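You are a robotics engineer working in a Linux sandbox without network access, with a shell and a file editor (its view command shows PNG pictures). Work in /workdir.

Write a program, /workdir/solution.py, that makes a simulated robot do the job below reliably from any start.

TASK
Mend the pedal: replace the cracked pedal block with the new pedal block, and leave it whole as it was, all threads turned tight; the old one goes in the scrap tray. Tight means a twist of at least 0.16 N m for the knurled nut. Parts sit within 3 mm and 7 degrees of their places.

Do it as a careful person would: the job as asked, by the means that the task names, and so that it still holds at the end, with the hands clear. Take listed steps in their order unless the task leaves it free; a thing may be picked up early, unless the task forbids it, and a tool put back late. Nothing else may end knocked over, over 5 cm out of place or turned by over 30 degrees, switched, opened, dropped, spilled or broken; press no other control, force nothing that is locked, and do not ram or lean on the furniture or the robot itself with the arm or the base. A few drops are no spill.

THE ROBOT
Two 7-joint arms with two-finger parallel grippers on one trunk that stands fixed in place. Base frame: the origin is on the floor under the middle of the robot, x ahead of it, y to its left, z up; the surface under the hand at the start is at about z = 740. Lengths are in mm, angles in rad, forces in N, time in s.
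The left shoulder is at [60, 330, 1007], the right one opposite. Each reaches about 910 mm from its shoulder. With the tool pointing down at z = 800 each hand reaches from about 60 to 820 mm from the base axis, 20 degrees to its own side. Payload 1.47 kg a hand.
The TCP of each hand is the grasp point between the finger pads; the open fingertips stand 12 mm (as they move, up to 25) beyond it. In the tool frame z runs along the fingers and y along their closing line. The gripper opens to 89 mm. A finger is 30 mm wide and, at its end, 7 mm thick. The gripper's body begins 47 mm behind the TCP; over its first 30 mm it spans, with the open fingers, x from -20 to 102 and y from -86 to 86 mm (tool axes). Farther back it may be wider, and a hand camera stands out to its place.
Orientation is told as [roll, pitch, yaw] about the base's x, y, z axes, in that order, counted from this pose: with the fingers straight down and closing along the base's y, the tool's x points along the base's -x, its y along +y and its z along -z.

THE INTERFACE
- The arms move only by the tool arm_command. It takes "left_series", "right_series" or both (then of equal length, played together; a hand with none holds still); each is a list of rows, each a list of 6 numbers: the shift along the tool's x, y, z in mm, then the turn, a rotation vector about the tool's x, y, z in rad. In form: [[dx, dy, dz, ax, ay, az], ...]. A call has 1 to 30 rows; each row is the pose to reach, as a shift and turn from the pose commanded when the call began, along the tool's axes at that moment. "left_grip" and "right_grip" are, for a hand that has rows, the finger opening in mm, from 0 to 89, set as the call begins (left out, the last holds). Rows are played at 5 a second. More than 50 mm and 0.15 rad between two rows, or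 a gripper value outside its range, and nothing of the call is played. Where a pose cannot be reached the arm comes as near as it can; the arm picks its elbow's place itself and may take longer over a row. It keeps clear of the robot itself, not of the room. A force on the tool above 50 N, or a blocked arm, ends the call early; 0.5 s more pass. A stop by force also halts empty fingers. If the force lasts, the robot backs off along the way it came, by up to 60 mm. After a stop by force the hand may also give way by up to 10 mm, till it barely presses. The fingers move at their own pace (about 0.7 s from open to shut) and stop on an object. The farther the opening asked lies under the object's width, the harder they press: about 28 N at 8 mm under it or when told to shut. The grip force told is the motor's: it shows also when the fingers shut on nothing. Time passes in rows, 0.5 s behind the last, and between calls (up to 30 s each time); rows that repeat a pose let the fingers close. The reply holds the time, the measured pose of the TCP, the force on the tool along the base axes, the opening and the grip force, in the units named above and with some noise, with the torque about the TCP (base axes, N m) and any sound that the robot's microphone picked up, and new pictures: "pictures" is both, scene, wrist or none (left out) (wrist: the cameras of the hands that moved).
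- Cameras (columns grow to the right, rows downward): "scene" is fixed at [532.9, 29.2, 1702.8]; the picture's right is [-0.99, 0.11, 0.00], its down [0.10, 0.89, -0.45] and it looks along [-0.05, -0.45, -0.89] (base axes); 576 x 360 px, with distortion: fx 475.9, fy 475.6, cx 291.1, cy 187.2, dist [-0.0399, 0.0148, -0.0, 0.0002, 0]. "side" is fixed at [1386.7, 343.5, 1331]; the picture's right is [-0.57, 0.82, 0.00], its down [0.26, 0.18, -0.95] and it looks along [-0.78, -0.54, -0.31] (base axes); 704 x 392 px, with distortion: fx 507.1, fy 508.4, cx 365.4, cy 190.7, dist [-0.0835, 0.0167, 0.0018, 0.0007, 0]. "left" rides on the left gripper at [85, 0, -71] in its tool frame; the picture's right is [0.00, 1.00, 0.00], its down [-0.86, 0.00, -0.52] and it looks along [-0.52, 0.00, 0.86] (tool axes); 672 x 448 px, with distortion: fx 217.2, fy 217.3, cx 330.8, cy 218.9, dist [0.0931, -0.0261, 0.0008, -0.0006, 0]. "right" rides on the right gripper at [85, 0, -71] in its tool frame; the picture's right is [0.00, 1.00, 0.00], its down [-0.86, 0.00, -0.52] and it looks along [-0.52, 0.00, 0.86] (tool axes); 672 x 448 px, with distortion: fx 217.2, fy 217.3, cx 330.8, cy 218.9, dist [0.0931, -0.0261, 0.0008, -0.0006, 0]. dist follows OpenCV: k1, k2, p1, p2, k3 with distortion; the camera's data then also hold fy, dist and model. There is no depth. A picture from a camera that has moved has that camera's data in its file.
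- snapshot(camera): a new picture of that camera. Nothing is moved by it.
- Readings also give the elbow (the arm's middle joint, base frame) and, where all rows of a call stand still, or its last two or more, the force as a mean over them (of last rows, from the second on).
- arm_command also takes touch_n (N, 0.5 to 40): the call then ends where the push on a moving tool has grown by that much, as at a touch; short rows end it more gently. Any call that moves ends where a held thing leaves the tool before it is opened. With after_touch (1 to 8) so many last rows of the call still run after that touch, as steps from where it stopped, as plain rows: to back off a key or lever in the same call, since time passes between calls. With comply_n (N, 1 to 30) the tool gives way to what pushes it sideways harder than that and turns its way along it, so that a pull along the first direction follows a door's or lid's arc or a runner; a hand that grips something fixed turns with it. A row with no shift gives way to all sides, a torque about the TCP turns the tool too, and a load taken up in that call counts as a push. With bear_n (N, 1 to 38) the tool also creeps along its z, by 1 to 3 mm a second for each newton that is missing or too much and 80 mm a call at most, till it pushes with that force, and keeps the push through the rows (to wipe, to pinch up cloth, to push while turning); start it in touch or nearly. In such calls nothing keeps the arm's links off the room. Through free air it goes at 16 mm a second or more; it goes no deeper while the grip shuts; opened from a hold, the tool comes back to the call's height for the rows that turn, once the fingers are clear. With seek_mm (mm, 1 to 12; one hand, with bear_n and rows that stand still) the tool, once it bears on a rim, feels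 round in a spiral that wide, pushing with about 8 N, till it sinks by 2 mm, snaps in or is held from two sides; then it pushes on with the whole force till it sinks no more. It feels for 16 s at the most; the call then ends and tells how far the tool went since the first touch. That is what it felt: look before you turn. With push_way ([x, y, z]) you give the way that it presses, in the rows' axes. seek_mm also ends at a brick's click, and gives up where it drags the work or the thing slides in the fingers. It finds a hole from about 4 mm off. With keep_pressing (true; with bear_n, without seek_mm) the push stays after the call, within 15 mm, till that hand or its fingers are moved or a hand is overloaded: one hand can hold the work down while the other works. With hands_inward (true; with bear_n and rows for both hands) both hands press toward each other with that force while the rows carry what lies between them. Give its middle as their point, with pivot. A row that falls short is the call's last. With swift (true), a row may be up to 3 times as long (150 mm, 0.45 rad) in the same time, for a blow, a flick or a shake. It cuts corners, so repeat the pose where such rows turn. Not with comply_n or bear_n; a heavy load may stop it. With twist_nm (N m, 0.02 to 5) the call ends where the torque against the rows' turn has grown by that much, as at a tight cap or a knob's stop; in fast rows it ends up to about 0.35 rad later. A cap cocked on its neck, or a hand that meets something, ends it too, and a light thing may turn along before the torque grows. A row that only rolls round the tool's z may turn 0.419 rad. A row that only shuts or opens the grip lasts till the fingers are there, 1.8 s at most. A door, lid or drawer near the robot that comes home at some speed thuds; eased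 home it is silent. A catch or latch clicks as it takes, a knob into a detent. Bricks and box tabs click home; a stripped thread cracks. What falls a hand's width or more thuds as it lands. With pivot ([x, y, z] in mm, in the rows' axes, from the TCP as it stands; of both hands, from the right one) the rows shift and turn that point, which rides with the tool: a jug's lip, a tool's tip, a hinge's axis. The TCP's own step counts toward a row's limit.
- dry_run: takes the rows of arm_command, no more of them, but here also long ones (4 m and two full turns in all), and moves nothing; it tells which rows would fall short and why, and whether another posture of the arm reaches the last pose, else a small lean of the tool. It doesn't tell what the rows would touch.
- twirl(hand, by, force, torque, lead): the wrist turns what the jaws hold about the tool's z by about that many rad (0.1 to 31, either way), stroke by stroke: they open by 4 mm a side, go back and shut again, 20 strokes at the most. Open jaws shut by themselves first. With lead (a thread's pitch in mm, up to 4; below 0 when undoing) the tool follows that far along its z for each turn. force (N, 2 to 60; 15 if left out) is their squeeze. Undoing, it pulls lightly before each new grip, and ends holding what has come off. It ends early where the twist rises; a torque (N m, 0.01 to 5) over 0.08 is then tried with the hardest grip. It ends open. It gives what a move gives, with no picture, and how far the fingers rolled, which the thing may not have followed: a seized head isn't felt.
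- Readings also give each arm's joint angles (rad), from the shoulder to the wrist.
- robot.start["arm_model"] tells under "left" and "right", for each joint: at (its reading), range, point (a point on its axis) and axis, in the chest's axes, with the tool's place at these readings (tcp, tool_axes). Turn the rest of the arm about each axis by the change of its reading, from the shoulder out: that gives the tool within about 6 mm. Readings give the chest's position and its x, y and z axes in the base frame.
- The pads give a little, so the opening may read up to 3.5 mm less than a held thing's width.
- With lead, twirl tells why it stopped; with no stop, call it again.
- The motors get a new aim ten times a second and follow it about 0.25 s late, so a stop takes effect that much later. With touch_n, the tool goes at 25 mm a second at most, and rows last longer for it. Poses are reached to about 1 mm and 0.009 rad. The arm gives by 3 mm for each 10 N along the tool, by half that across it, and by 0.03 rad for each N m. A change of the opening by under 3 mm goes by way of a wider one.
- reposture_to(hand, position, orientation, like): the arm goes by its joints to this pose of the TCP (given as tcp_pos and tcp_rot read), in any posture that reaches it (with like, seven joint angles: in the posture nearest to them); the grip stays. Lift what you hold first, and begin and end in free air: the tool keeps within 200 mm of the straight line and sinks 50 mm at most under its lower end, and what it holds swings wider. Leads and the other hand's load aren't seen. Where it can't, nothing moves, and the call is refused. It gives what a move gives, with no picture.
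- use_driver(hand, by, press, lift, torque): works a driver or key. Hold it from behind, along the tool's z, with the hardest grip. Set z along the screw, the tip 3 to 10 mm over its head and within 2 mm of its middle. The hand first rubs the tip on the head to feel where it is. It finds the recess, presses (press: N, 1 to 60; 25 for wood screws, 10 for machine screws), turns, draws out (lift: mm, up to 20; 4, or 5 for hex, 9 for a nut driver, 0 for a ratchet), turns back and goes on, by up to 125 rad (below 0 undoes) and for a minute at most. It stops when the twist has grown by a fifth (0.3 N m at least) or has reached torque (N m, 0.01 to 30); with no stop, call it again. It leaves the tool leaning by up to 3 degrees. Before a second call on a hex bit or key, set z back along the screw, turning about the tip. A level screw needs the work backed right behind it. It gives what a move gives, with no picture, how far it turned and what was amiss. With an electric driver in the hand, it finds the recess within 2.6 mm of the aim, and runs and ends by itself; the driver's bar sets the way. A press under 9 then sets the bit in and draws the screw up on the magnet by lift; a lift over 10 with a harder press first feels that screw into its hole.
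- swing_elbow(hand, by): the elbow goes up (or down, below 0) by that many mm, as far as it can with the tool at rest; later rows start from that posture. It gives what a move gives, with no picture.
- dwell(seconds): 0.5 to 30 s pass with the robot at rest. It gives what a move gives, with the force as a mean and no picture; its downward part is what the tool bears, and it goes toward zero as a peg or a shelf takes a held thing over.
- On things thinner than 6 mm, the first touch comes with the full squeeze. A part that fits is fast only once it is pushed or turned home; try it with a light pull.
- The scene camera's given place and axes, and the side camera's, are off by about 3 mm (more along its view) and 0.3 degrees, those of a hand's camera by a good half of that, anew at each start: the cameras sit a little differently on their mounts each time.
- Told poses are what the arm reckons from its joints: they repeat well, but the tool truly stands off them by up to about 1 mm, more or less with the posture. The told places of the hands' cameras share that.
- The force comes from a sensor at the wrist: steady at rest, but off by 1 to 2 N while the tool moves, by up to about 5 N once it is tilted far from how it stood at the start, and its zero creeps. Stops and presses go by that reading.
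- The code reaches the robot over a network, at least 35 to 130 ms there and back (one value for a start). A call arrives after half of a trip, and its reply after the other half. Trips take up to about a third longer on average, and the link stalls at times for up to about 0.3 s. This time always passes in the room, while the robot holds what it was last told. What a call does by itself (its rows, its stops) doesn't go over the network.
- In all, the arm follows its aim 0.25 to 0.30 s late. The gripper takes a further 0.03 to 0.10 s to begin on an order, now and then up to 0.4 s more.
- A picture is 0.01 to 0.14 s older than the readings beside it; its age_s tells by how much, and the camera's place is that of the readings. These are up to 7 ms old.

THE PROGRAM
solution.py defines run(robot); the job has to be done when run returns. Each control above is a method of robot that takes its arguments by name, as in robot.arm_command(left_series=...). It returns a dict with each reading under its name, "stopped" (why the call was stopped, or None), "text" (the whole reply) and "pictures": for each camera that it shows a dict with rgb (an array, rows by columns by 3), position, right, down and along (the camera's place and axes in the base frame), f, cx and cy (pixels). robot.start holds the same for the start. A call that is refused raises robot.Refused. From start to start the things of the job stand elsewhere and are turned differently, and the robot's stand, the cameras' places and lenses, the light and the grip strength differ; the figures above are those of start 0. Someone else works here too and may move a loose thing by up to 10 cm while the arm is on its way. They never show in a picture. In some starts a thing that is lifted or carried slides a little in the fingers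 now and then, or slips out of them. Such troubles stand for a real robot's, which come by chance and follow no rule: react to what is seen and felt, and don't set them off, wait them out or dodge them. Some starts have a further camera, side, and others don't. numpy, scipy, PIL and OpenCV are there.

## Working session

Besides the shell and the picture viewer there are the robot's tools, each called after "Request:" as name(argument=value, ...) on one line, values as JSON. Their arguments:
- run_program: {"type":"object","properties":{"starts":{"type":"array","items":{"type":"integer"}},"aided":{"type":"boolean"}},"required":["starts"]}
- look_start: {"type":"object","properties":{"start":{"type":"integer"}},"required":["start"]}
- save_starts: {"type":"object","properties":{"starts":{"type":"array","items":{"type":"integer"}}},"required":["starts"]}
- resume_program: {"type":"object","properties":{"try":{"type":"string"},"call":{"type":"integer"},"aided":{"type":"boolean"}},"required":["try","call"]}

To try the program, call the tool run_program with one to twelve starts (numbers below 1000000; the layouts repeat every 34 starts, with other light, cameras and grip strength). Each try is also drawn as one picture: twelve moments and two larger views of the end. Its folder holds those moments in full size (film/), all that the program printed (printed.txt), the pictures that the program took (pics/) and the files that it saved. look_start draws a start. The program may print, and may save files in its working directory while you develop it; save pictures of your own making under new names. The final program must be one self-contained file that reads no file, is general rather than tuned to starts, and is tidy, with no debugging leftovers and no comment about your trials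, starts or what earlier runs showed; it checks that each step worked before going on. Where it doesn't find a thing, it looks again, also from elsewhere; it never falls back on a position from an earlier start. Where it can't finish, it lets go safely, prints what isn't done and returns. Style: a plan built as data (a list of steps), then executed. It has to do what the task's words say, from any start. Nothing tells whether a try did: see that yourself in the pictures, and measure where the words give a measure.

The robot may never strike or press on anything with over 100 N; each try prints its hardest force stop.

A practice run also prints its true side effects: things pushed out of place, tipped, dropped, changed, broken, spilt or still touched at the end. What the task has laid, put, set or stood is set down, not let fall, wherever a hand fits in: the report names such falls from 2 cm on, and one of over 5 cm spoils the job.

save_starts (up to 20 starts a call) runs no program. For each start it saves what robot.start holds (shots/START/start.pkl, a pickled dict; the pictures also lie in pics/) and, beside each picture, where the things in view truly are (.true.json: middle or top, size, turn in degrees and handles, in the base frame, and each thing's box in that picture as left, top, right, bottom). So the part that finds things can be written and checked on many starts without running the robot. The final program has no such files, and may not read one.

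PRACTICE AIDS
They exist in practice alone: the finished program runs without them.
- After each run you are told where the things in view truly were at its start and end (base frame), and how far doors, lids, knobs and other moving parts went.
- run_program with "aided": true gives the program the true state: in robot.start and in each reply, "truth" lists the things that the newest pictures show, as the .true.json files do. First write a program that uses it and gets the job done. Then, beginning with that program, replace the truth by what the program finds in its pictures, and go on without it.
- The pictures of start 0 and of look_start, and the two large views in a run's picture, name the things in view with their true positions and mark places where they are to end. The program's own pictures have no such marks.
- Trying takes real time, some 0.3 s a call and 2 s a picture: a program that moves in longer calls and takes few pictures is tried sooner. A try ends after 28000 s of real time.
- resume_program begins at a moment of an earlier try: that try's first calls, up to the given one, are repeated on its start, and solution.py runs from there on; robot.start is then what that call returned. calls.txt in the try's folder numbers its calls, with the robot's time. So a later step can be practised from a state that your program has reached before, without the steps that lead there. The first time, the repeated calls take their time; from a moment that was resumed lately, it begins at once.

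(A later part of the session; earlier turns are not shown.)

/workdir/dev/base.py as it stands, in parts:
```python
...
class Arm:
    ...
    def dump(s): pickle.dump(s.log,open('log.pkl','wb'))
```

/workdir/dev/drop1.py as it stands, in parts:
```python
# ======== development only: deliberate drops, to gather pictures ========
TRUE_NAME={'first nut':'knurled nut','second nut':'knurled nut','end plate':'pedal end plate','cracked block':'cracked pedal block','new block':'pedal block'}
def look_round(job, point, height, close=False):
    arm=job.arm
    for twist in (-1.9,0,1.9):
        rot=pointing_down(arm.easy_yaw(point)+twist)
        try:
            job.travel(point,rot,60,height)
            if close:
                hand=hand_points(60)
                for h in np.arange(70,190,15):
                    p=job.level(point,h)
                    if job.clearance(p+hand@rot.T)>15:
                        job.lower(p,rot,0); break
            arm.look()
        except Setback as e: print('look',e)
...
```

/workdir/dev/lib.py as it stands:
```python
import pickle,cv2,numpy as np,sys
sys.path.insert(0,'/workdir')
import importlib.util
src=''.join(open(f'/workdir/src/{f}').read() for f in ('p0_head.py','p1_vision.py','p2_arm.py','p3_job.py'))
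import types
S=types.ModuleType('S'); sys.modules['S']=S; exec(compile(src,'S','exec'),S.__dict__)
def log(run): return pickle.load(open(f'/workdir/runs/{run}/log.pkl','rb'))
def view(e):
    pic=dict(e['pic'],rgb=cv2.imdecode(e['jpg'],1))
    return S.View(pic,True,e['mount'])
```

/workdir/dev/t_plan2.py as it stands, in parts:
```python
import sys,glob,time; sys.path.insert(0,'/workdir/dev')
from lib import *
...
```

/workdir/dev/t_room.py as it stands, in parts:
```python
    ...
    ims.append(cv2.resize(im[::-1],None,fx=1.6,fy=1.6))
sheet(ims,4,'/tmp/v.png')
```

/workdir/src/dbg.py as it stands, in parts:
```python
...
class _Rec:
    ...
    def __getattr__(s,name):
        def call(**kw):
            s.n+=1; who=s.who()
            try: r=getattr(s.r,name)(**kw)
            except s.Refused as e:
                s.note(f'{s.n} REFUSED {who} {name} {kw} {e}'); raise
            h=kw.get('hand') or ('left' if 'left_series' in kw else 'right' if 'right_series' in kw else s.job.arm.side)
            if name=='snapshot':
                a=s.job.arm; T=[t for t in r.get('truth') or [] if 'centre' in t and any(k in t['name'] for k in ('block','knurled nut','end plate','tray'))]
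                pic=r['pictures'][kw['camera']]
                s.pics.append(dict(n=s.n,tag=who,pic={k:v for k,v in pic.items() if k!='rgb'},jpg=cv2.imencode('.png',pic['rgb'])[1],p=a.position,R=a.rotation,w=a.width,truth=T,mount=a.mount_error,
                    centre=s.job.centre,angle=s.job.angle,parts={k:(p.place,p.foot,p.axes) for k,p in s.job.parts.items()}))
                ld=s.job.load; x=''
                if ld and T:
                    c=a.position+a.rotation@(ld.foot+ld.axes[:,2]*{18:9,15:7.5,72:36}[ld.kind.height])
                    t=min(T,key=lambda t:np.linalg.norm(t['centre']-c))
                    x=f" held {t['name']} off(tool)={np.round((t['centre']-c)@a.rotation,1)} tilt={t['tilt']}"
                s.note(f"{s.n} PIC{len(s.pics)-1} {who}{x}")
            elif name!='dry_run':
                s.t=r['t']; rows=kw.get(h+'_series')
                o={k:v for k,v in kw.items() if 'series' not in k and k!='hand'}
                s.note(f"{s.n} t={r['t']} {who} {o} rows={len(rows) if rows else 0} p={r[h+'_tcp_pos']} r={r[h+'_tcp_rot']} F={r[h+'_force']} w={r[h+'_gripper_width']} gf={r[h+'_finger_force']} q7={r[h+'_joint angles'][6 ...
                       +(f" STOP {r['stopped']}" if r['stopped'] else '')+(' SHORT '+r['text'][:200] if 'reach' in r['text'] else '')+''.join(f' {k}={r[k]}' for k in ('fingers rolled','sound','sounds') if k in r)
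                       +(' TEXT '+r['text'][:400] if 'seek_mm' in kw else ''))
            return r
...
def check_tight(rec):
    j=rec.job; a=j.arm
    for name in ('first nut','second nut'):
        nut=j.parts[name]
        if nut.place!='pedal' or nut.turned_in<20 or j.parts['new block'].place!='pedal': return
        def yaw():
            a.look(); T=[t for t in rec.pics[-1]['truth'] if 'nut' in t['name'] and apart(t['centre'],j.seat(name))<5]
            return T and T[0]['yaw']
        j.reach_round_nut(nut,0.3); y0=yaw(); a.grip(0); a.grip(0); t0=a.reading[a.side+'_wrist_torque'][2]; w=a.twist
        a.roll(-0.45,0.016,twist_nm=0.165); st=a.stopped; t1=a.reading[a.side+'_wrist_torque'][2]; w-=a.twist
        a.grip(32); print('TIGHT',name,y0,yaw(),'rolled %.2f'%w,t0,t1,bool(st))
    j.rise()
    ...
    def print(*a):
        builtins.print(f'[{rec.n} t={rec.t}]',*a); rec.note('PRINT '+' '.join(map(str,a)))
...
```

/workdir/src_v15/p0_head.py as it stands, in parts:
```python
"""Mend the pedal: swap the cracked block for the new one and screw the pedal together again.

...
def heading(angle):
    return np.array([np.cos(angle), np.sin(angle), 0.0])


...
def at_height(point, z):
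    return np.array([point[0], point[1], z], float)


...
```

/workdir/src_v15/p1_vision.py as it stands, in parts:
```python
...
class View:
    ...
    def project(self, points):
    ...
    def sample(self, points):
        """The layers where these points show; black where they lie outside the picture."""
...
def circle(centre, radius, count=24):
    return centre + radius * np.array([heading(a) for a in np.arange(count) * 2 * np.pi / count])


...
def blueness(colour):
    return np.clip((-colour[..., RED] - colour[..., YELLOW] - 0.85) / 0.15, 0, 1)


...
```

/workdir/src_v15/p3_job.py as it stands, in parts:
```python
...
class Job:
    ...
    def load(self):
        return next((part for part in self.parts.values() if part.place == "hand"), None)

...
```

```bash
cd /workdir && t(){ grep -v "^left_\|^right_" runs/$1/trace.txt | awk -v a=$2 -v b=$3 '$1+0>=a && $1+0<=b' | sed 's/ r=\[[^]]*\]//' | cut -c1-250; echo; }; t 016_start118 196 200; t 016_start127 252 256; t 016_start130 185 189; grep -B4 -A1 "PRINT" runs/012_start81/trace.txt | head -12 | sed 's/ r=\[[^]]*\]//' | cut -c1-250
```

```text
196 t=341.3 drop_test.pick_up.lower {'touch_n': 6} rows=7 p=[528.3, 240.0, 770.7] F=[-0.1, -0.1, 0.2] w=30.8 gf=0.1 q7=-0.236
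197 t=342.3 drop_test.pick_up.grip {'left_grip': 0.0} rows=1 p=[528.0, 239.9, 770.3] F=[-0.1, -0.2, 0.2] w=17.2 gf=27.8 q7=-0.223
198 PIC33 drop_test.pick_up.take_hold
199 t=343.7 drop_test.pick_up {} rows=3 p=[527.8, 240.0, 790.5] F=[-0.1, -0.1, -0.4] w=17.2 gf=28.2 q7=-0.253
200 t=346.1 drop_test.rise {} rows=8 p=[527.8, 239.6, 923.4] F=[-0.5, -0.3, 1.0] w=0.0 gf=22.9 q7=-0.401 STOP stopped in row 8 (left hand): the held thing left the tool; the commanded pose is now the measured one

252 t=412.6 drop_test.pick_up.lower {'touch_n': 6} rows=8 p=[646.2, 251.3, 770.9] F=[0.1, 0.4, -0.4] w=31.0 gf=0.1 q7=-0.508
253 t=413.7 drop_test.pick_up.grip {'left_grip': 0.0} rows=1 p=[646.3, 251.2, 771.2] F=[0.6, 0.3, -0.2] w=16.9 gf=28.2 q7=-0.508
254 PIC49 drop_test.pick_up.take_hold
255 t=415.1 drop_test.pick_up {} rows=3 p=[645.7, 251.3, 791.2] F=[0.3, -0.2, -0.8] w=5.0 gf=2.5 q7=-0.51
256 t=416.2 drop_test.rise {} rows=8 p=[647.9, 251.7, 805.7] F=[1.0, -0.3, 2.0] w=0.0 gf=22.7 q7=-0.511 STOP stopped in row 3 (left hand): the held thing left the tool; the commanded pose is now the measured one

185 t=316.0 drop_test.lift_off.lower {} rows=1 p=[558.1, 77.9, 917.5] F=[-0.1, -0.1, -0.1] w=27.9 gf=0.1 q7=-0.318
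186 t=317.7 drop_test.lift_off.lower {'touch_n': 6} rows=5 p=[558.3, 77.7, 893.5] F=[-0.6, 0.5, -0.2] w=27.9 gf=0.0 q7=-0.318
187 t=318.7 drop_test.lift_off.grip {'left_grip': 0.0} rows=1 p=[558.3, 77.7, 893.3] F=[-0.3, 0.3, -0.4] w=16.7 gf=25.9 q7=-0.318
188 t=320.4 drop_test.lift_off {'touch_n': 10} rows=5 p=[558.4, 77.7, 910.6] F=[0.0, 0.1, -0.5] w=0.0 gf=16.1 q7=-0.316
189 t=321.3 drop_test.lift_off.feel_down {'touch_n': 6.0} rows=5 p=[558.9, 77.5, 909.6] F=[0.1, 0.4, -0.1] w=0.0 gf=20.6 q7=-0.316 STOP stopped in row 2 (left hand): the held thing left the tool; the commanded pose is now the measured one

87 t=207.9 take_off_nut.comes_away {'touch_n': 3.5} rows=7 p=[640.1, -51.1, 911.4] F=[-0.6, 0.1, -0.3] w=22.0 gf=24.1 q7=-2.346
88 t=210.1 take_off_nut.set_aside.travel.rise {} rows=2 p=[640.3, -50.8, 932.4] F=[-0.7, 0.2, -0.3] w=22.0 gf=24.2 q7=-2.353
89 t=212.1 take_off_nut.set_aside.travel.sweep.roll {} rows=7 p=[640.4, -51.2, 932.7] F=[-0.6, 0.2, -0.3] w=22.0 gf=24.3 q7=0.281
90 t=213.7 take_off_nut.set_aside.travel.sweep {} rows=5 p=[509.3, 48.8, 931.5] F=[-0.5, -0.1, 0.2] w=12.5 gf=0.2 q7=0.555
PRINT take off the second nut: the second nut has left the fingers
91 t=215.0 take_off_plate.lift_off.travel.sweep.roll {'right_grip': 28.0} rows=3 p=[509.6, 50.0, 931.8] F=[-0.7, 0.0, 0.4] w=28.5 gf=0.0 q7=1.497
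--
97 t=221.8 take_off_plate.lift_off.settle {} rows=1 p=[664.7, -28.2, 889.5] F=[-0.7, 0.1, 0.2] w=28.5 gf=0.2 q7=1.239
98 t=222.7 take_off_plate.lift_off.settle {} rows=1 p=[664.7, -28.6, 890.5] F=[-0.7, 0.2, 0.3] w=28.5 gf=0.0 q7=1.236
99 t=224.0 take_off_plate.lift_off.grip {'right_grip': 0.0} rows=1 p=[664.7, -28.7, 890.6] F=[-0.8, -0.1, 0.4] w=17.1 gf=27.9 q7=1.236
100 t=225.6 take_off_plate.lift_off {'touch_n': 10} rows=5 p=[664.6, -29.0, 908.2] F=[-0.7, -0.1, -0.5] w=17.1 gf=28.0 q7=1.246
PRINT take off the end plate: there is no room for the end plate
```

```bash
cd /workdir && cat > dev/drops.py <<'E'
import sys,re,glob,os; sys.path.insert(0,'/workdir/dev')
from lib import *
TRUE_NAME={'first nut':'knurled nut','second nut':'knurled nut','end plate':'pedal end plate','cracked block':'cracked pedal block','new block':'pedal block'}
def cases(pref='016'):
    out=[]
    for d in sorted(glob.glob(f'/workdir/runs/{pref}_*')):
        run=os.path.basename(d); L=log(run)
        for l in open(d+'/printed.txt'):
            m=re.match(r"\[(\d+) t=[\d.]+\] DROP ([a-z ]+) \[([^\]]*)\] \(\[([^\]]*)\], (\d+), ([-\d.]+)",l)
            if not m: continue
            n=int(m[1]); c=np.array(m[4].split(','),float)
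            if c[2]<700: continue
            far=[e for e in L if e['n']<=n and 'look_round' in e['tag']][-3:]
            near=[]
            for e in L:
                if e['n']>n:
                    if 'look_round' in e['tag'] and len(near)<3: near.append(e)
                    else: break
            out.append(dict(run=run,n=n,name=m[2],drop=np.array(m[3].split(),float),centre=c,tilt=int(m[5]),yaw=float(m[6]),far=far,near=near))
    return out
def crop(e,c,half,size=150):
    v=view(e); im=v.picture['rgb'][...,::-1]; p=v.project(c)
    s=half*v.picture['f']/((c-v.origin)@v.axes[2])
    M=np.float32([[size/2/s,0,size/2-p[0]*size/2/s],[0,size/2/s,size/2-p[1]*size/2/s]])
    return cv2.warpAffine(np.ascontiguousarray(im),M,(size,size),flags=cv2.INTER_CUBIC)
if __name__=='__main__':
    C=cases(); pickle.dump(C,open('/tmp/cases.pkl','wb')); print(len(C))
    sel=[c for c in C if 'nut' in c['name'] and c['tilt']>5]
    rows=[]
    for c in sel:
        ims=[crop(e,c['centre'],25,116) for e in c['near']]
        while len(ims)<3: ims.append(ims[0]*0)
        r=np.hstack(ims); cv2.putText(r,f"{c['run'][-3:]} {c['n']} {c['tilt']}",(2,12),0,0.4,(0,255,0),1); rows.append(r)
    while len(rows)%4: rows.append(rows[0]*0)
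    cv2.imwrite('/tmp/v.png',np.vstack([np.hstack(rows[k:k+4]) for k in range(0,len(rows),4)]))
E
python dev/drops.py
```

```text
60
```

View /tmp/v.png

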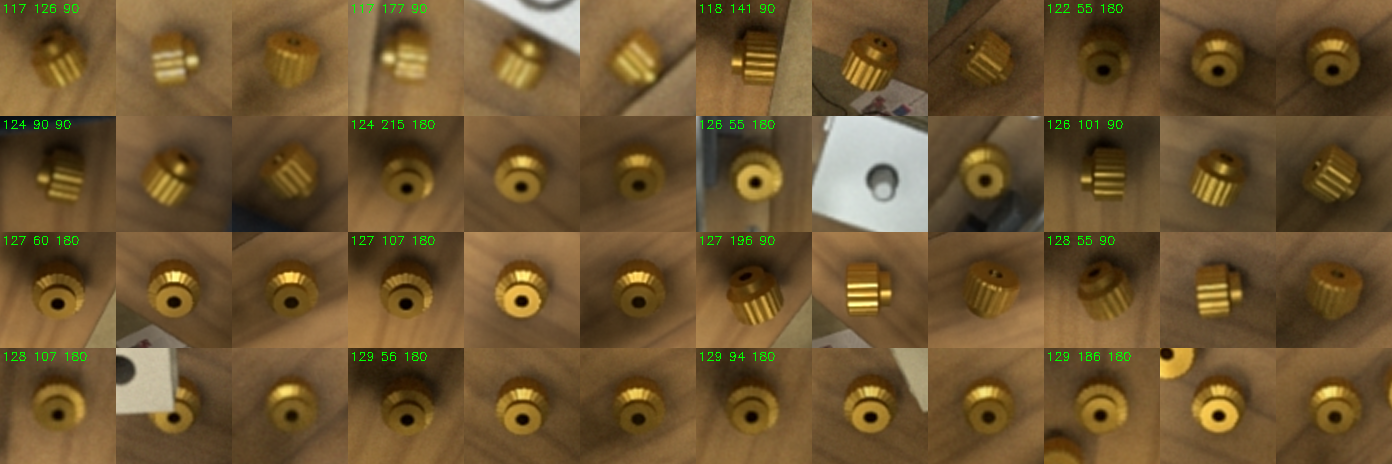

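```bash
cd /workdir && cat > /tmp/a.py <<'E'
import sys; sys.path.insert(0,'/workdir/dev')
from drops import *
C=pickle.load(open('/tmp/cases.pkl','rb'))
def cropl(e,c,half,size,fn):
    v=view(e); im=np.uint8(np.clip(fn(v.layers),0,1)*255); p=v.project(c)
    s=half*v.picture['f']/((c-v.origin)@v.axes[2])
    M=np.float32([[size/2/s,0,size/2-p[0]*size/2/s],[0,size/2/s,size/2-p[1]*size/2/s]])
    return cv2.cvtColor(cv2.warpAffine(im,M,(size,size),flags=cv2.INTER_CUBIC),8)
sel=[c for c in C if 'nut' in c['name'] and c['tilt']>5][::2]
rows=[]
for c in sel:
    ims=[]
    for e in c['near']:
        ims+=[crop(e,c['centre'],25,116),cropl(e,c['centre'],25,116,lambda l:l[...,2]+0.3),cropl(e,c['centre'],25,116,lambda l:l[...,1]*2+0.5),cropl(e,c['centre'],25,116,lambda l:(l[...,2]-1.5*l[...,1])+0.3)]
    rows.append(np.hstack(ims))
cv2.imwrite('/tmp/v.png',np.vstack(rows))
E
python /tmp/a.py
```

```text
(no output)
```

View /tmp/v.png

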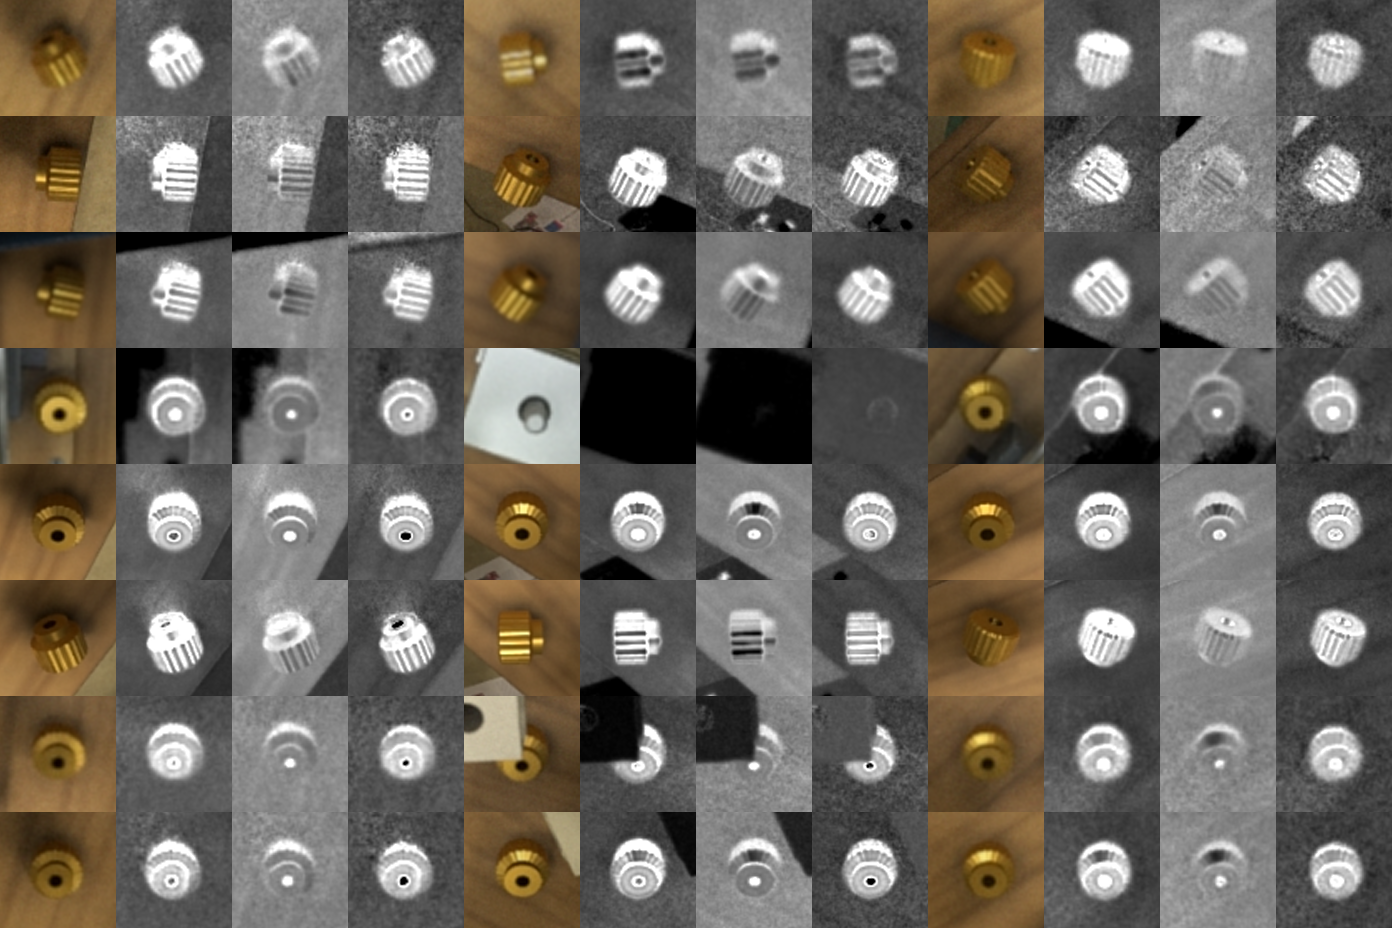

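```bash
cd /workdir && cat > /tmp/a.py <<'E'
import sys; sys.path.insert(0,'/workdir/dev')
from drops import *
C=pickle.load(open('/tmp/cases.pkl','rb'))
sel=[c for c in C if 'nut' not in c['name'] and c['tilt']>5]
sel.sort(key=lambda c:c['name'])
rows=[]
for c in sel:
    ims=[crop(e,c['centre'],70,154) for e in c['near']]
    while len(ims)<3: ims.append(np.zeros((154,154,3),np.uint8))
    r=np.hstack(ims); cv2.putText(r,f"{c['run'][-3:]} {c['n']} {c['tilt']}",(2,12),0,0.4,(0,255,0),1); rows.append(r)
while len(rows)%3: rows.append(rows[0]*0)
cv2.imwrite('/tmp/v.png',np.vstack([np.hstack(rows[k:k+3]) for k in range(0,len(rows),3)]))
E
python /tmp/a.py
```

```text
(no output)
```

View /tmp/v.png

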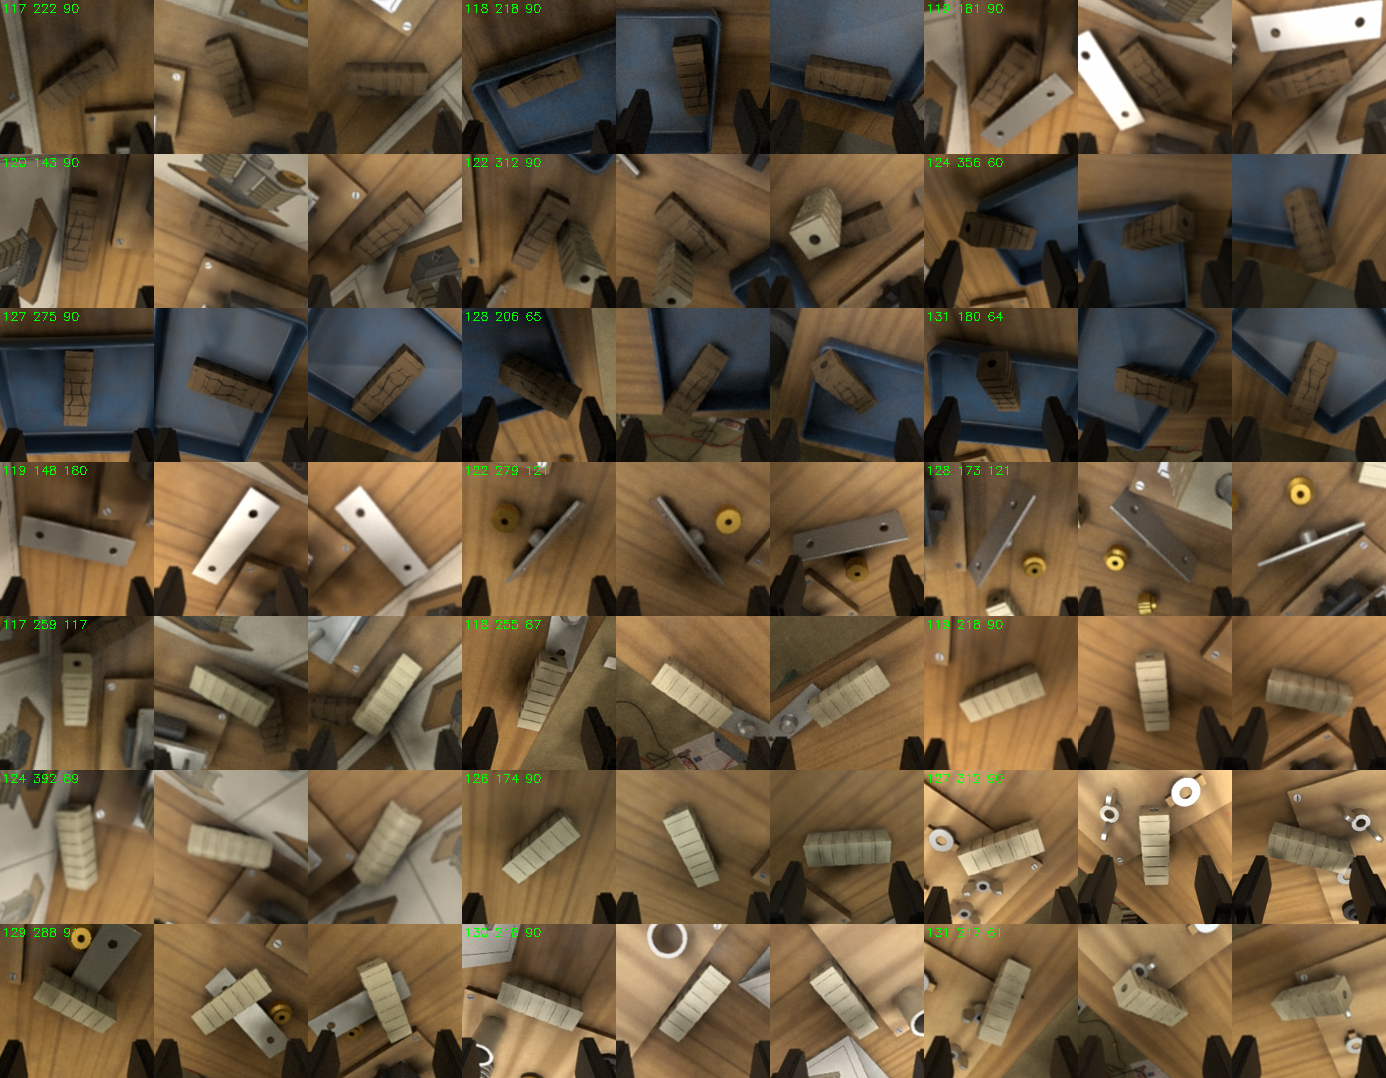

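```bash
cd /workdir && cat > /tmp/a.py <<'E'
import sys; sys.path.insert(0,'/workdir/dev')
from drops import *
C=pickle.load(open('/tmp/cases.pkl','rb'))
np.set_printoptions(precision=2,suppress=True,linewidth=200)
for name in ('cracked block','new block','end plate'):
    print(name)
    for c in C:
        if c['name']!=name: continue
        o=[]
        for e in c['near']+c['far'][:1]:
            v=view(e)
            if name=='end plate':
                if c['tilt']==121: pts=c['centre']+np.random.uniform(-2,2,(50,3))
                else: pts=c['centre']+[0,0,-5 if c['tilt']==0 else 7]+np.outer(np.r_[-25:-15,15:25],S.heading(np.radians(c['yaw'])))
            else: pts=c['centre']+np.random.uniform(-7,7,(200,3))
            s=v.sample(pts); o.append(np.median(s,0))
            if name=='cracked block':
                s=v.sample(S.circle(S.at_height(c['centre'],740),48,60)); s=s[S.blueness(s)<0.1]; o.append(np.median(s,0))
        print(c['run'][-3:],c['tilt'],*o)
E
python /tmp/a.py; python - <<'E'
import pickle
s=pickle.load(open('/workdir/shots/0/start.pkl','rb'))
m=s['arm_model']['left']
print({k:m[k] for k in m})
E
```

```text
cracked block
117 90 [-0.68 -0.05 -0.08] [-0.36 -0.01 -0.06] [-0.69 -0.03 -0.09] [-0.2  -0.01 -0.08] [-0.42 -0.05 -0.08] [-0.39  0.   -0.03] [-0.28 -0.03 -0.06] [-0.14 -0.01 -0.08]
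118 90 [-0.56 -0.05 -0.07] [-0.42 -0.01 -0.07] [-0.92 -0.02 -0.04] [-0.96  0.02  0.13] [-0.29 -0.06 -0.09] [-0.81 -0.03 -0.08] [-0.15 -0.01 -0.06] [-0.12  0.   -0.09]
119 90 [-0.48 -0.05 -0.09] [-0.17 -0.1  -0.16] [-0.67 -0.05 -0.13] [-0.45 -0.05 -0.16] [-0.43 -0.05 -0.13] [-0.22 -0.18 -0.29] [ 0.02 -0.05 -0.09] [ 0.1  -0.07 -0.11]
120 90 [-0.55 -0.05 -0.12] [-0.18 -0.04 -0.09] [-0.63 -0.04 -0.12] [-0.27 -0.04 -0.1 ] [-0.46 -0.05 -0.11] [-0.35 -0.01 -0.05] [-0.08 -0.04 -0.09] [ 0.06 -0.02 -0.04]
122 90 [-0.56 -0.07 -0.12] [-0.28 -0.01 -0.04] [-0.5  -0.07 -0.17] [-0.23 -0.02 -0.12] [-0.94 -0.05 -0.12] [-0.37  0.   -0.09] [-0.3  -0.06 -0.11] [-0.22  0.02  0.08]
124 60 [-0.97 -0.02  0.06] [-0.43 -0.    0.04] [-0.77 -0.02 -0.01] [-0.38 -0.01 -0.05] [-0.28 -0.05 -0.05] [-0.17 -0.   -0.01] [-0.41 -0.02 -0.02] [-0.23  0.01 -0.06]
127 90 [-0.44 -0.04 -0.06] [-0.63  0.01 -0.02] [-0.64 -0.06 -0.12] [-0.35 -0.32 -0.51] [-0.38 -0.06 -0.1 ] [-0.68 -0.05 -0.09] [-0.48 -0.05 -0.05] [ 0.06 -0.31 -0.47]
128 65 [-1.15 -0.01  0.08] [-0.58  0.02  0.01] [-0.52 -0.07 -0.12] [-0.07 -0.03 -0.1 ] [-0.45 -0.06 -0.07] [-0.24 -0.01 -0.04] [-0.18 -0.03 -0.08] [-0.02 -0.03 -0.13]
131 64 [-1.07 -0.01  0.07] [-0.52 -0.01 -0.03] [-0.63 -0.05 -0.09] [-0.8  -0.05 -0.05] [-0.41 -0.06 -0.09] [-0.62 -0.08 -0.1 ] [-0.4  -0.03 -0.05] [-0.35 -0.05 -0.12]
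new block
117 117 [ 0.18 -0.17 -0.18] [ 0.02 -0.17 -0.22] [ 0.36 -0.18 -0.24] [-3.  -0.2 -0.4]
118 87 [-0.11 -0.18 -0.24] [ 0.36 -0.19 -0.24] [ 0.12 -0.18 -0.23] [ 0.58 -0.18 -0.21]
119 90 [ 0.3  -0.19 -0.23] [ 0.04 -0.18 -0.22] [-0.23 -0.18 -0.24] [ 0.62 -0.22 -0.2 ]
124 89 [ 0.35 -0.19 -0.22] [ 0.11 -0.17 -0.22] [ 0.21 -0.19 -0.23] [ 0.43 -0.18 -0.23]
126 90 [ 0.35 -0.2  -0.22] [ 0.32 -0.19 -0.23] [ 0.11 -0.2  -0.25] [ 0.62 -0.19 -0.23]
127 90 [-0.14 -0.16 -0.17] [-0.06 -0.17 -0.2 ] [-0.18 -0.16 -0.18] [ 0.51 -0.19 -0.23]
129 91 [ 0.21 -0.19 -0.24] [ 0.26 -0.18 -0.25] [ 0.19 -0.19 -0.29] [ 0.47 -0.19 -0.21]
130 90 [ 0.26 -0.19 -0.25] [ 0.29 -0.17 -0.21] [ 0.28 -0.19 -0.26] [-0.44 -0.06 -0.07]
131 61 [-0.2  -0.15 -0.18] [ 0.12 -0.19 -0.24] [-0.12 -0.17 -0.21] [ 0.66 -0.21 -0.24]
end plate
118 0 [ 0.02 -0.23 -0.34] [ 0.08 -0.24 -0.38] [-0.16 -0.23 -0.4 ] [ 0.7  -0.22 -0.34]
119 180 [ 0.05 -0.21 -0.33] [ 0.4  -0.24 -0.4 ] [ 0.32 -0.25 -0.4 ] [ 0.51 -0.23 -0.36]
120 0 [ 0.56 -0.24 -0.36] [ 0.54 -0.25 -0.43] [ 0.04 -0.25 -0.41] [ 0.37 -0.23 -0.33]
122 0 [ 0.4  -0.26 -0.41] [ 0.3  -0.25 -0.39] [-0.36 -0.24 -0.39] [ 0.71 -0.26 -0.44]
122 121 [-0.25 -0.23 -0.36] [-0.32 -0.21 -0.32] [-0.53 -0.14 -0.28] [ 0.14 -0.21 -0.36]
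124 0 [ 0.52 -0.26 -0.36] [ 0.24 -0.25 -0.39] [-0.26 -0.24 -0.4 ] [ 0.74 -0.25 -0.38]
124 0 [ 0.37 -0.25 -0.39] [ 0.25 -0.24 -0.38] [-0.25 -0.25 -0.4 ] [ 0.68 -0.25 -0.38]
124 0 [ 0.38 -0.25 -0.37] [ 0.24 -0.25 -0.38] [-0.24 -0.25 -0.4 ] [ 0.6  -0.25 -0.35]
127 0 [ 0.32 -0.25 -0.41] [ 0.12 -0.23 -0.38] [-0.21 -0.23 -0.36] [ 0.67 -0.26 -0.44]
128 121 [-0.19 -0.11 -0.24] [-0.46 -0.12 -0.28] [ 0.22 -0.24 -0.36] [-0.48 -0.1  -0.2 ]
131 0 [ 0.06 -0.24 -0.4 ] [ 0.02 -0.21 -0.33] [-0.15 -0.22 -0.36] [ 0.31 -0.23 -0.37]
{'at': [0.91717, -0.048, 0.04311, 1.54985, 0.00209, 1.63974, -2.18288], 'range': [[-3.05433, 3.05433], [-2.02458, 2.05949], [-3.05433, 3.05433], [-0.05236, 3.15905], [-3.05433, 3.05433], [-1.65806, 3.10669], [-3.05433, 3.05433]], 'point': [[60.0, 330.0, 0.0], [60.0, 330.0, 0.0], [51.5, 341.2, 292.7], [81.5, 298.2, 295.2], [274.2, 22.5, 396.1], [274.2, 22.5, 396.1], [317.8, -39.8, 299.1]], 'axis': [[0.0, 0.0, -1.0], [0.7939, 0.6081, 0.0], [0.0292, -0.0381, -0.9989], [0.8193, 0.5734, 0.0021], [-0.5719, 0.8174, -0.0689], [0.8194, 0.5733, -0.0001], [0.0001, 0.0, 1.0]], 'slides': [False, False, False, False, False, False, False], 'tcp': [317.7, -39.8, 149.3], 'tool_axes': [[-1.0, 0.0016, 0.0001], [0.0016, 1.0, 0.0], [-0.0001, 0.0, -1.0]]}
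```

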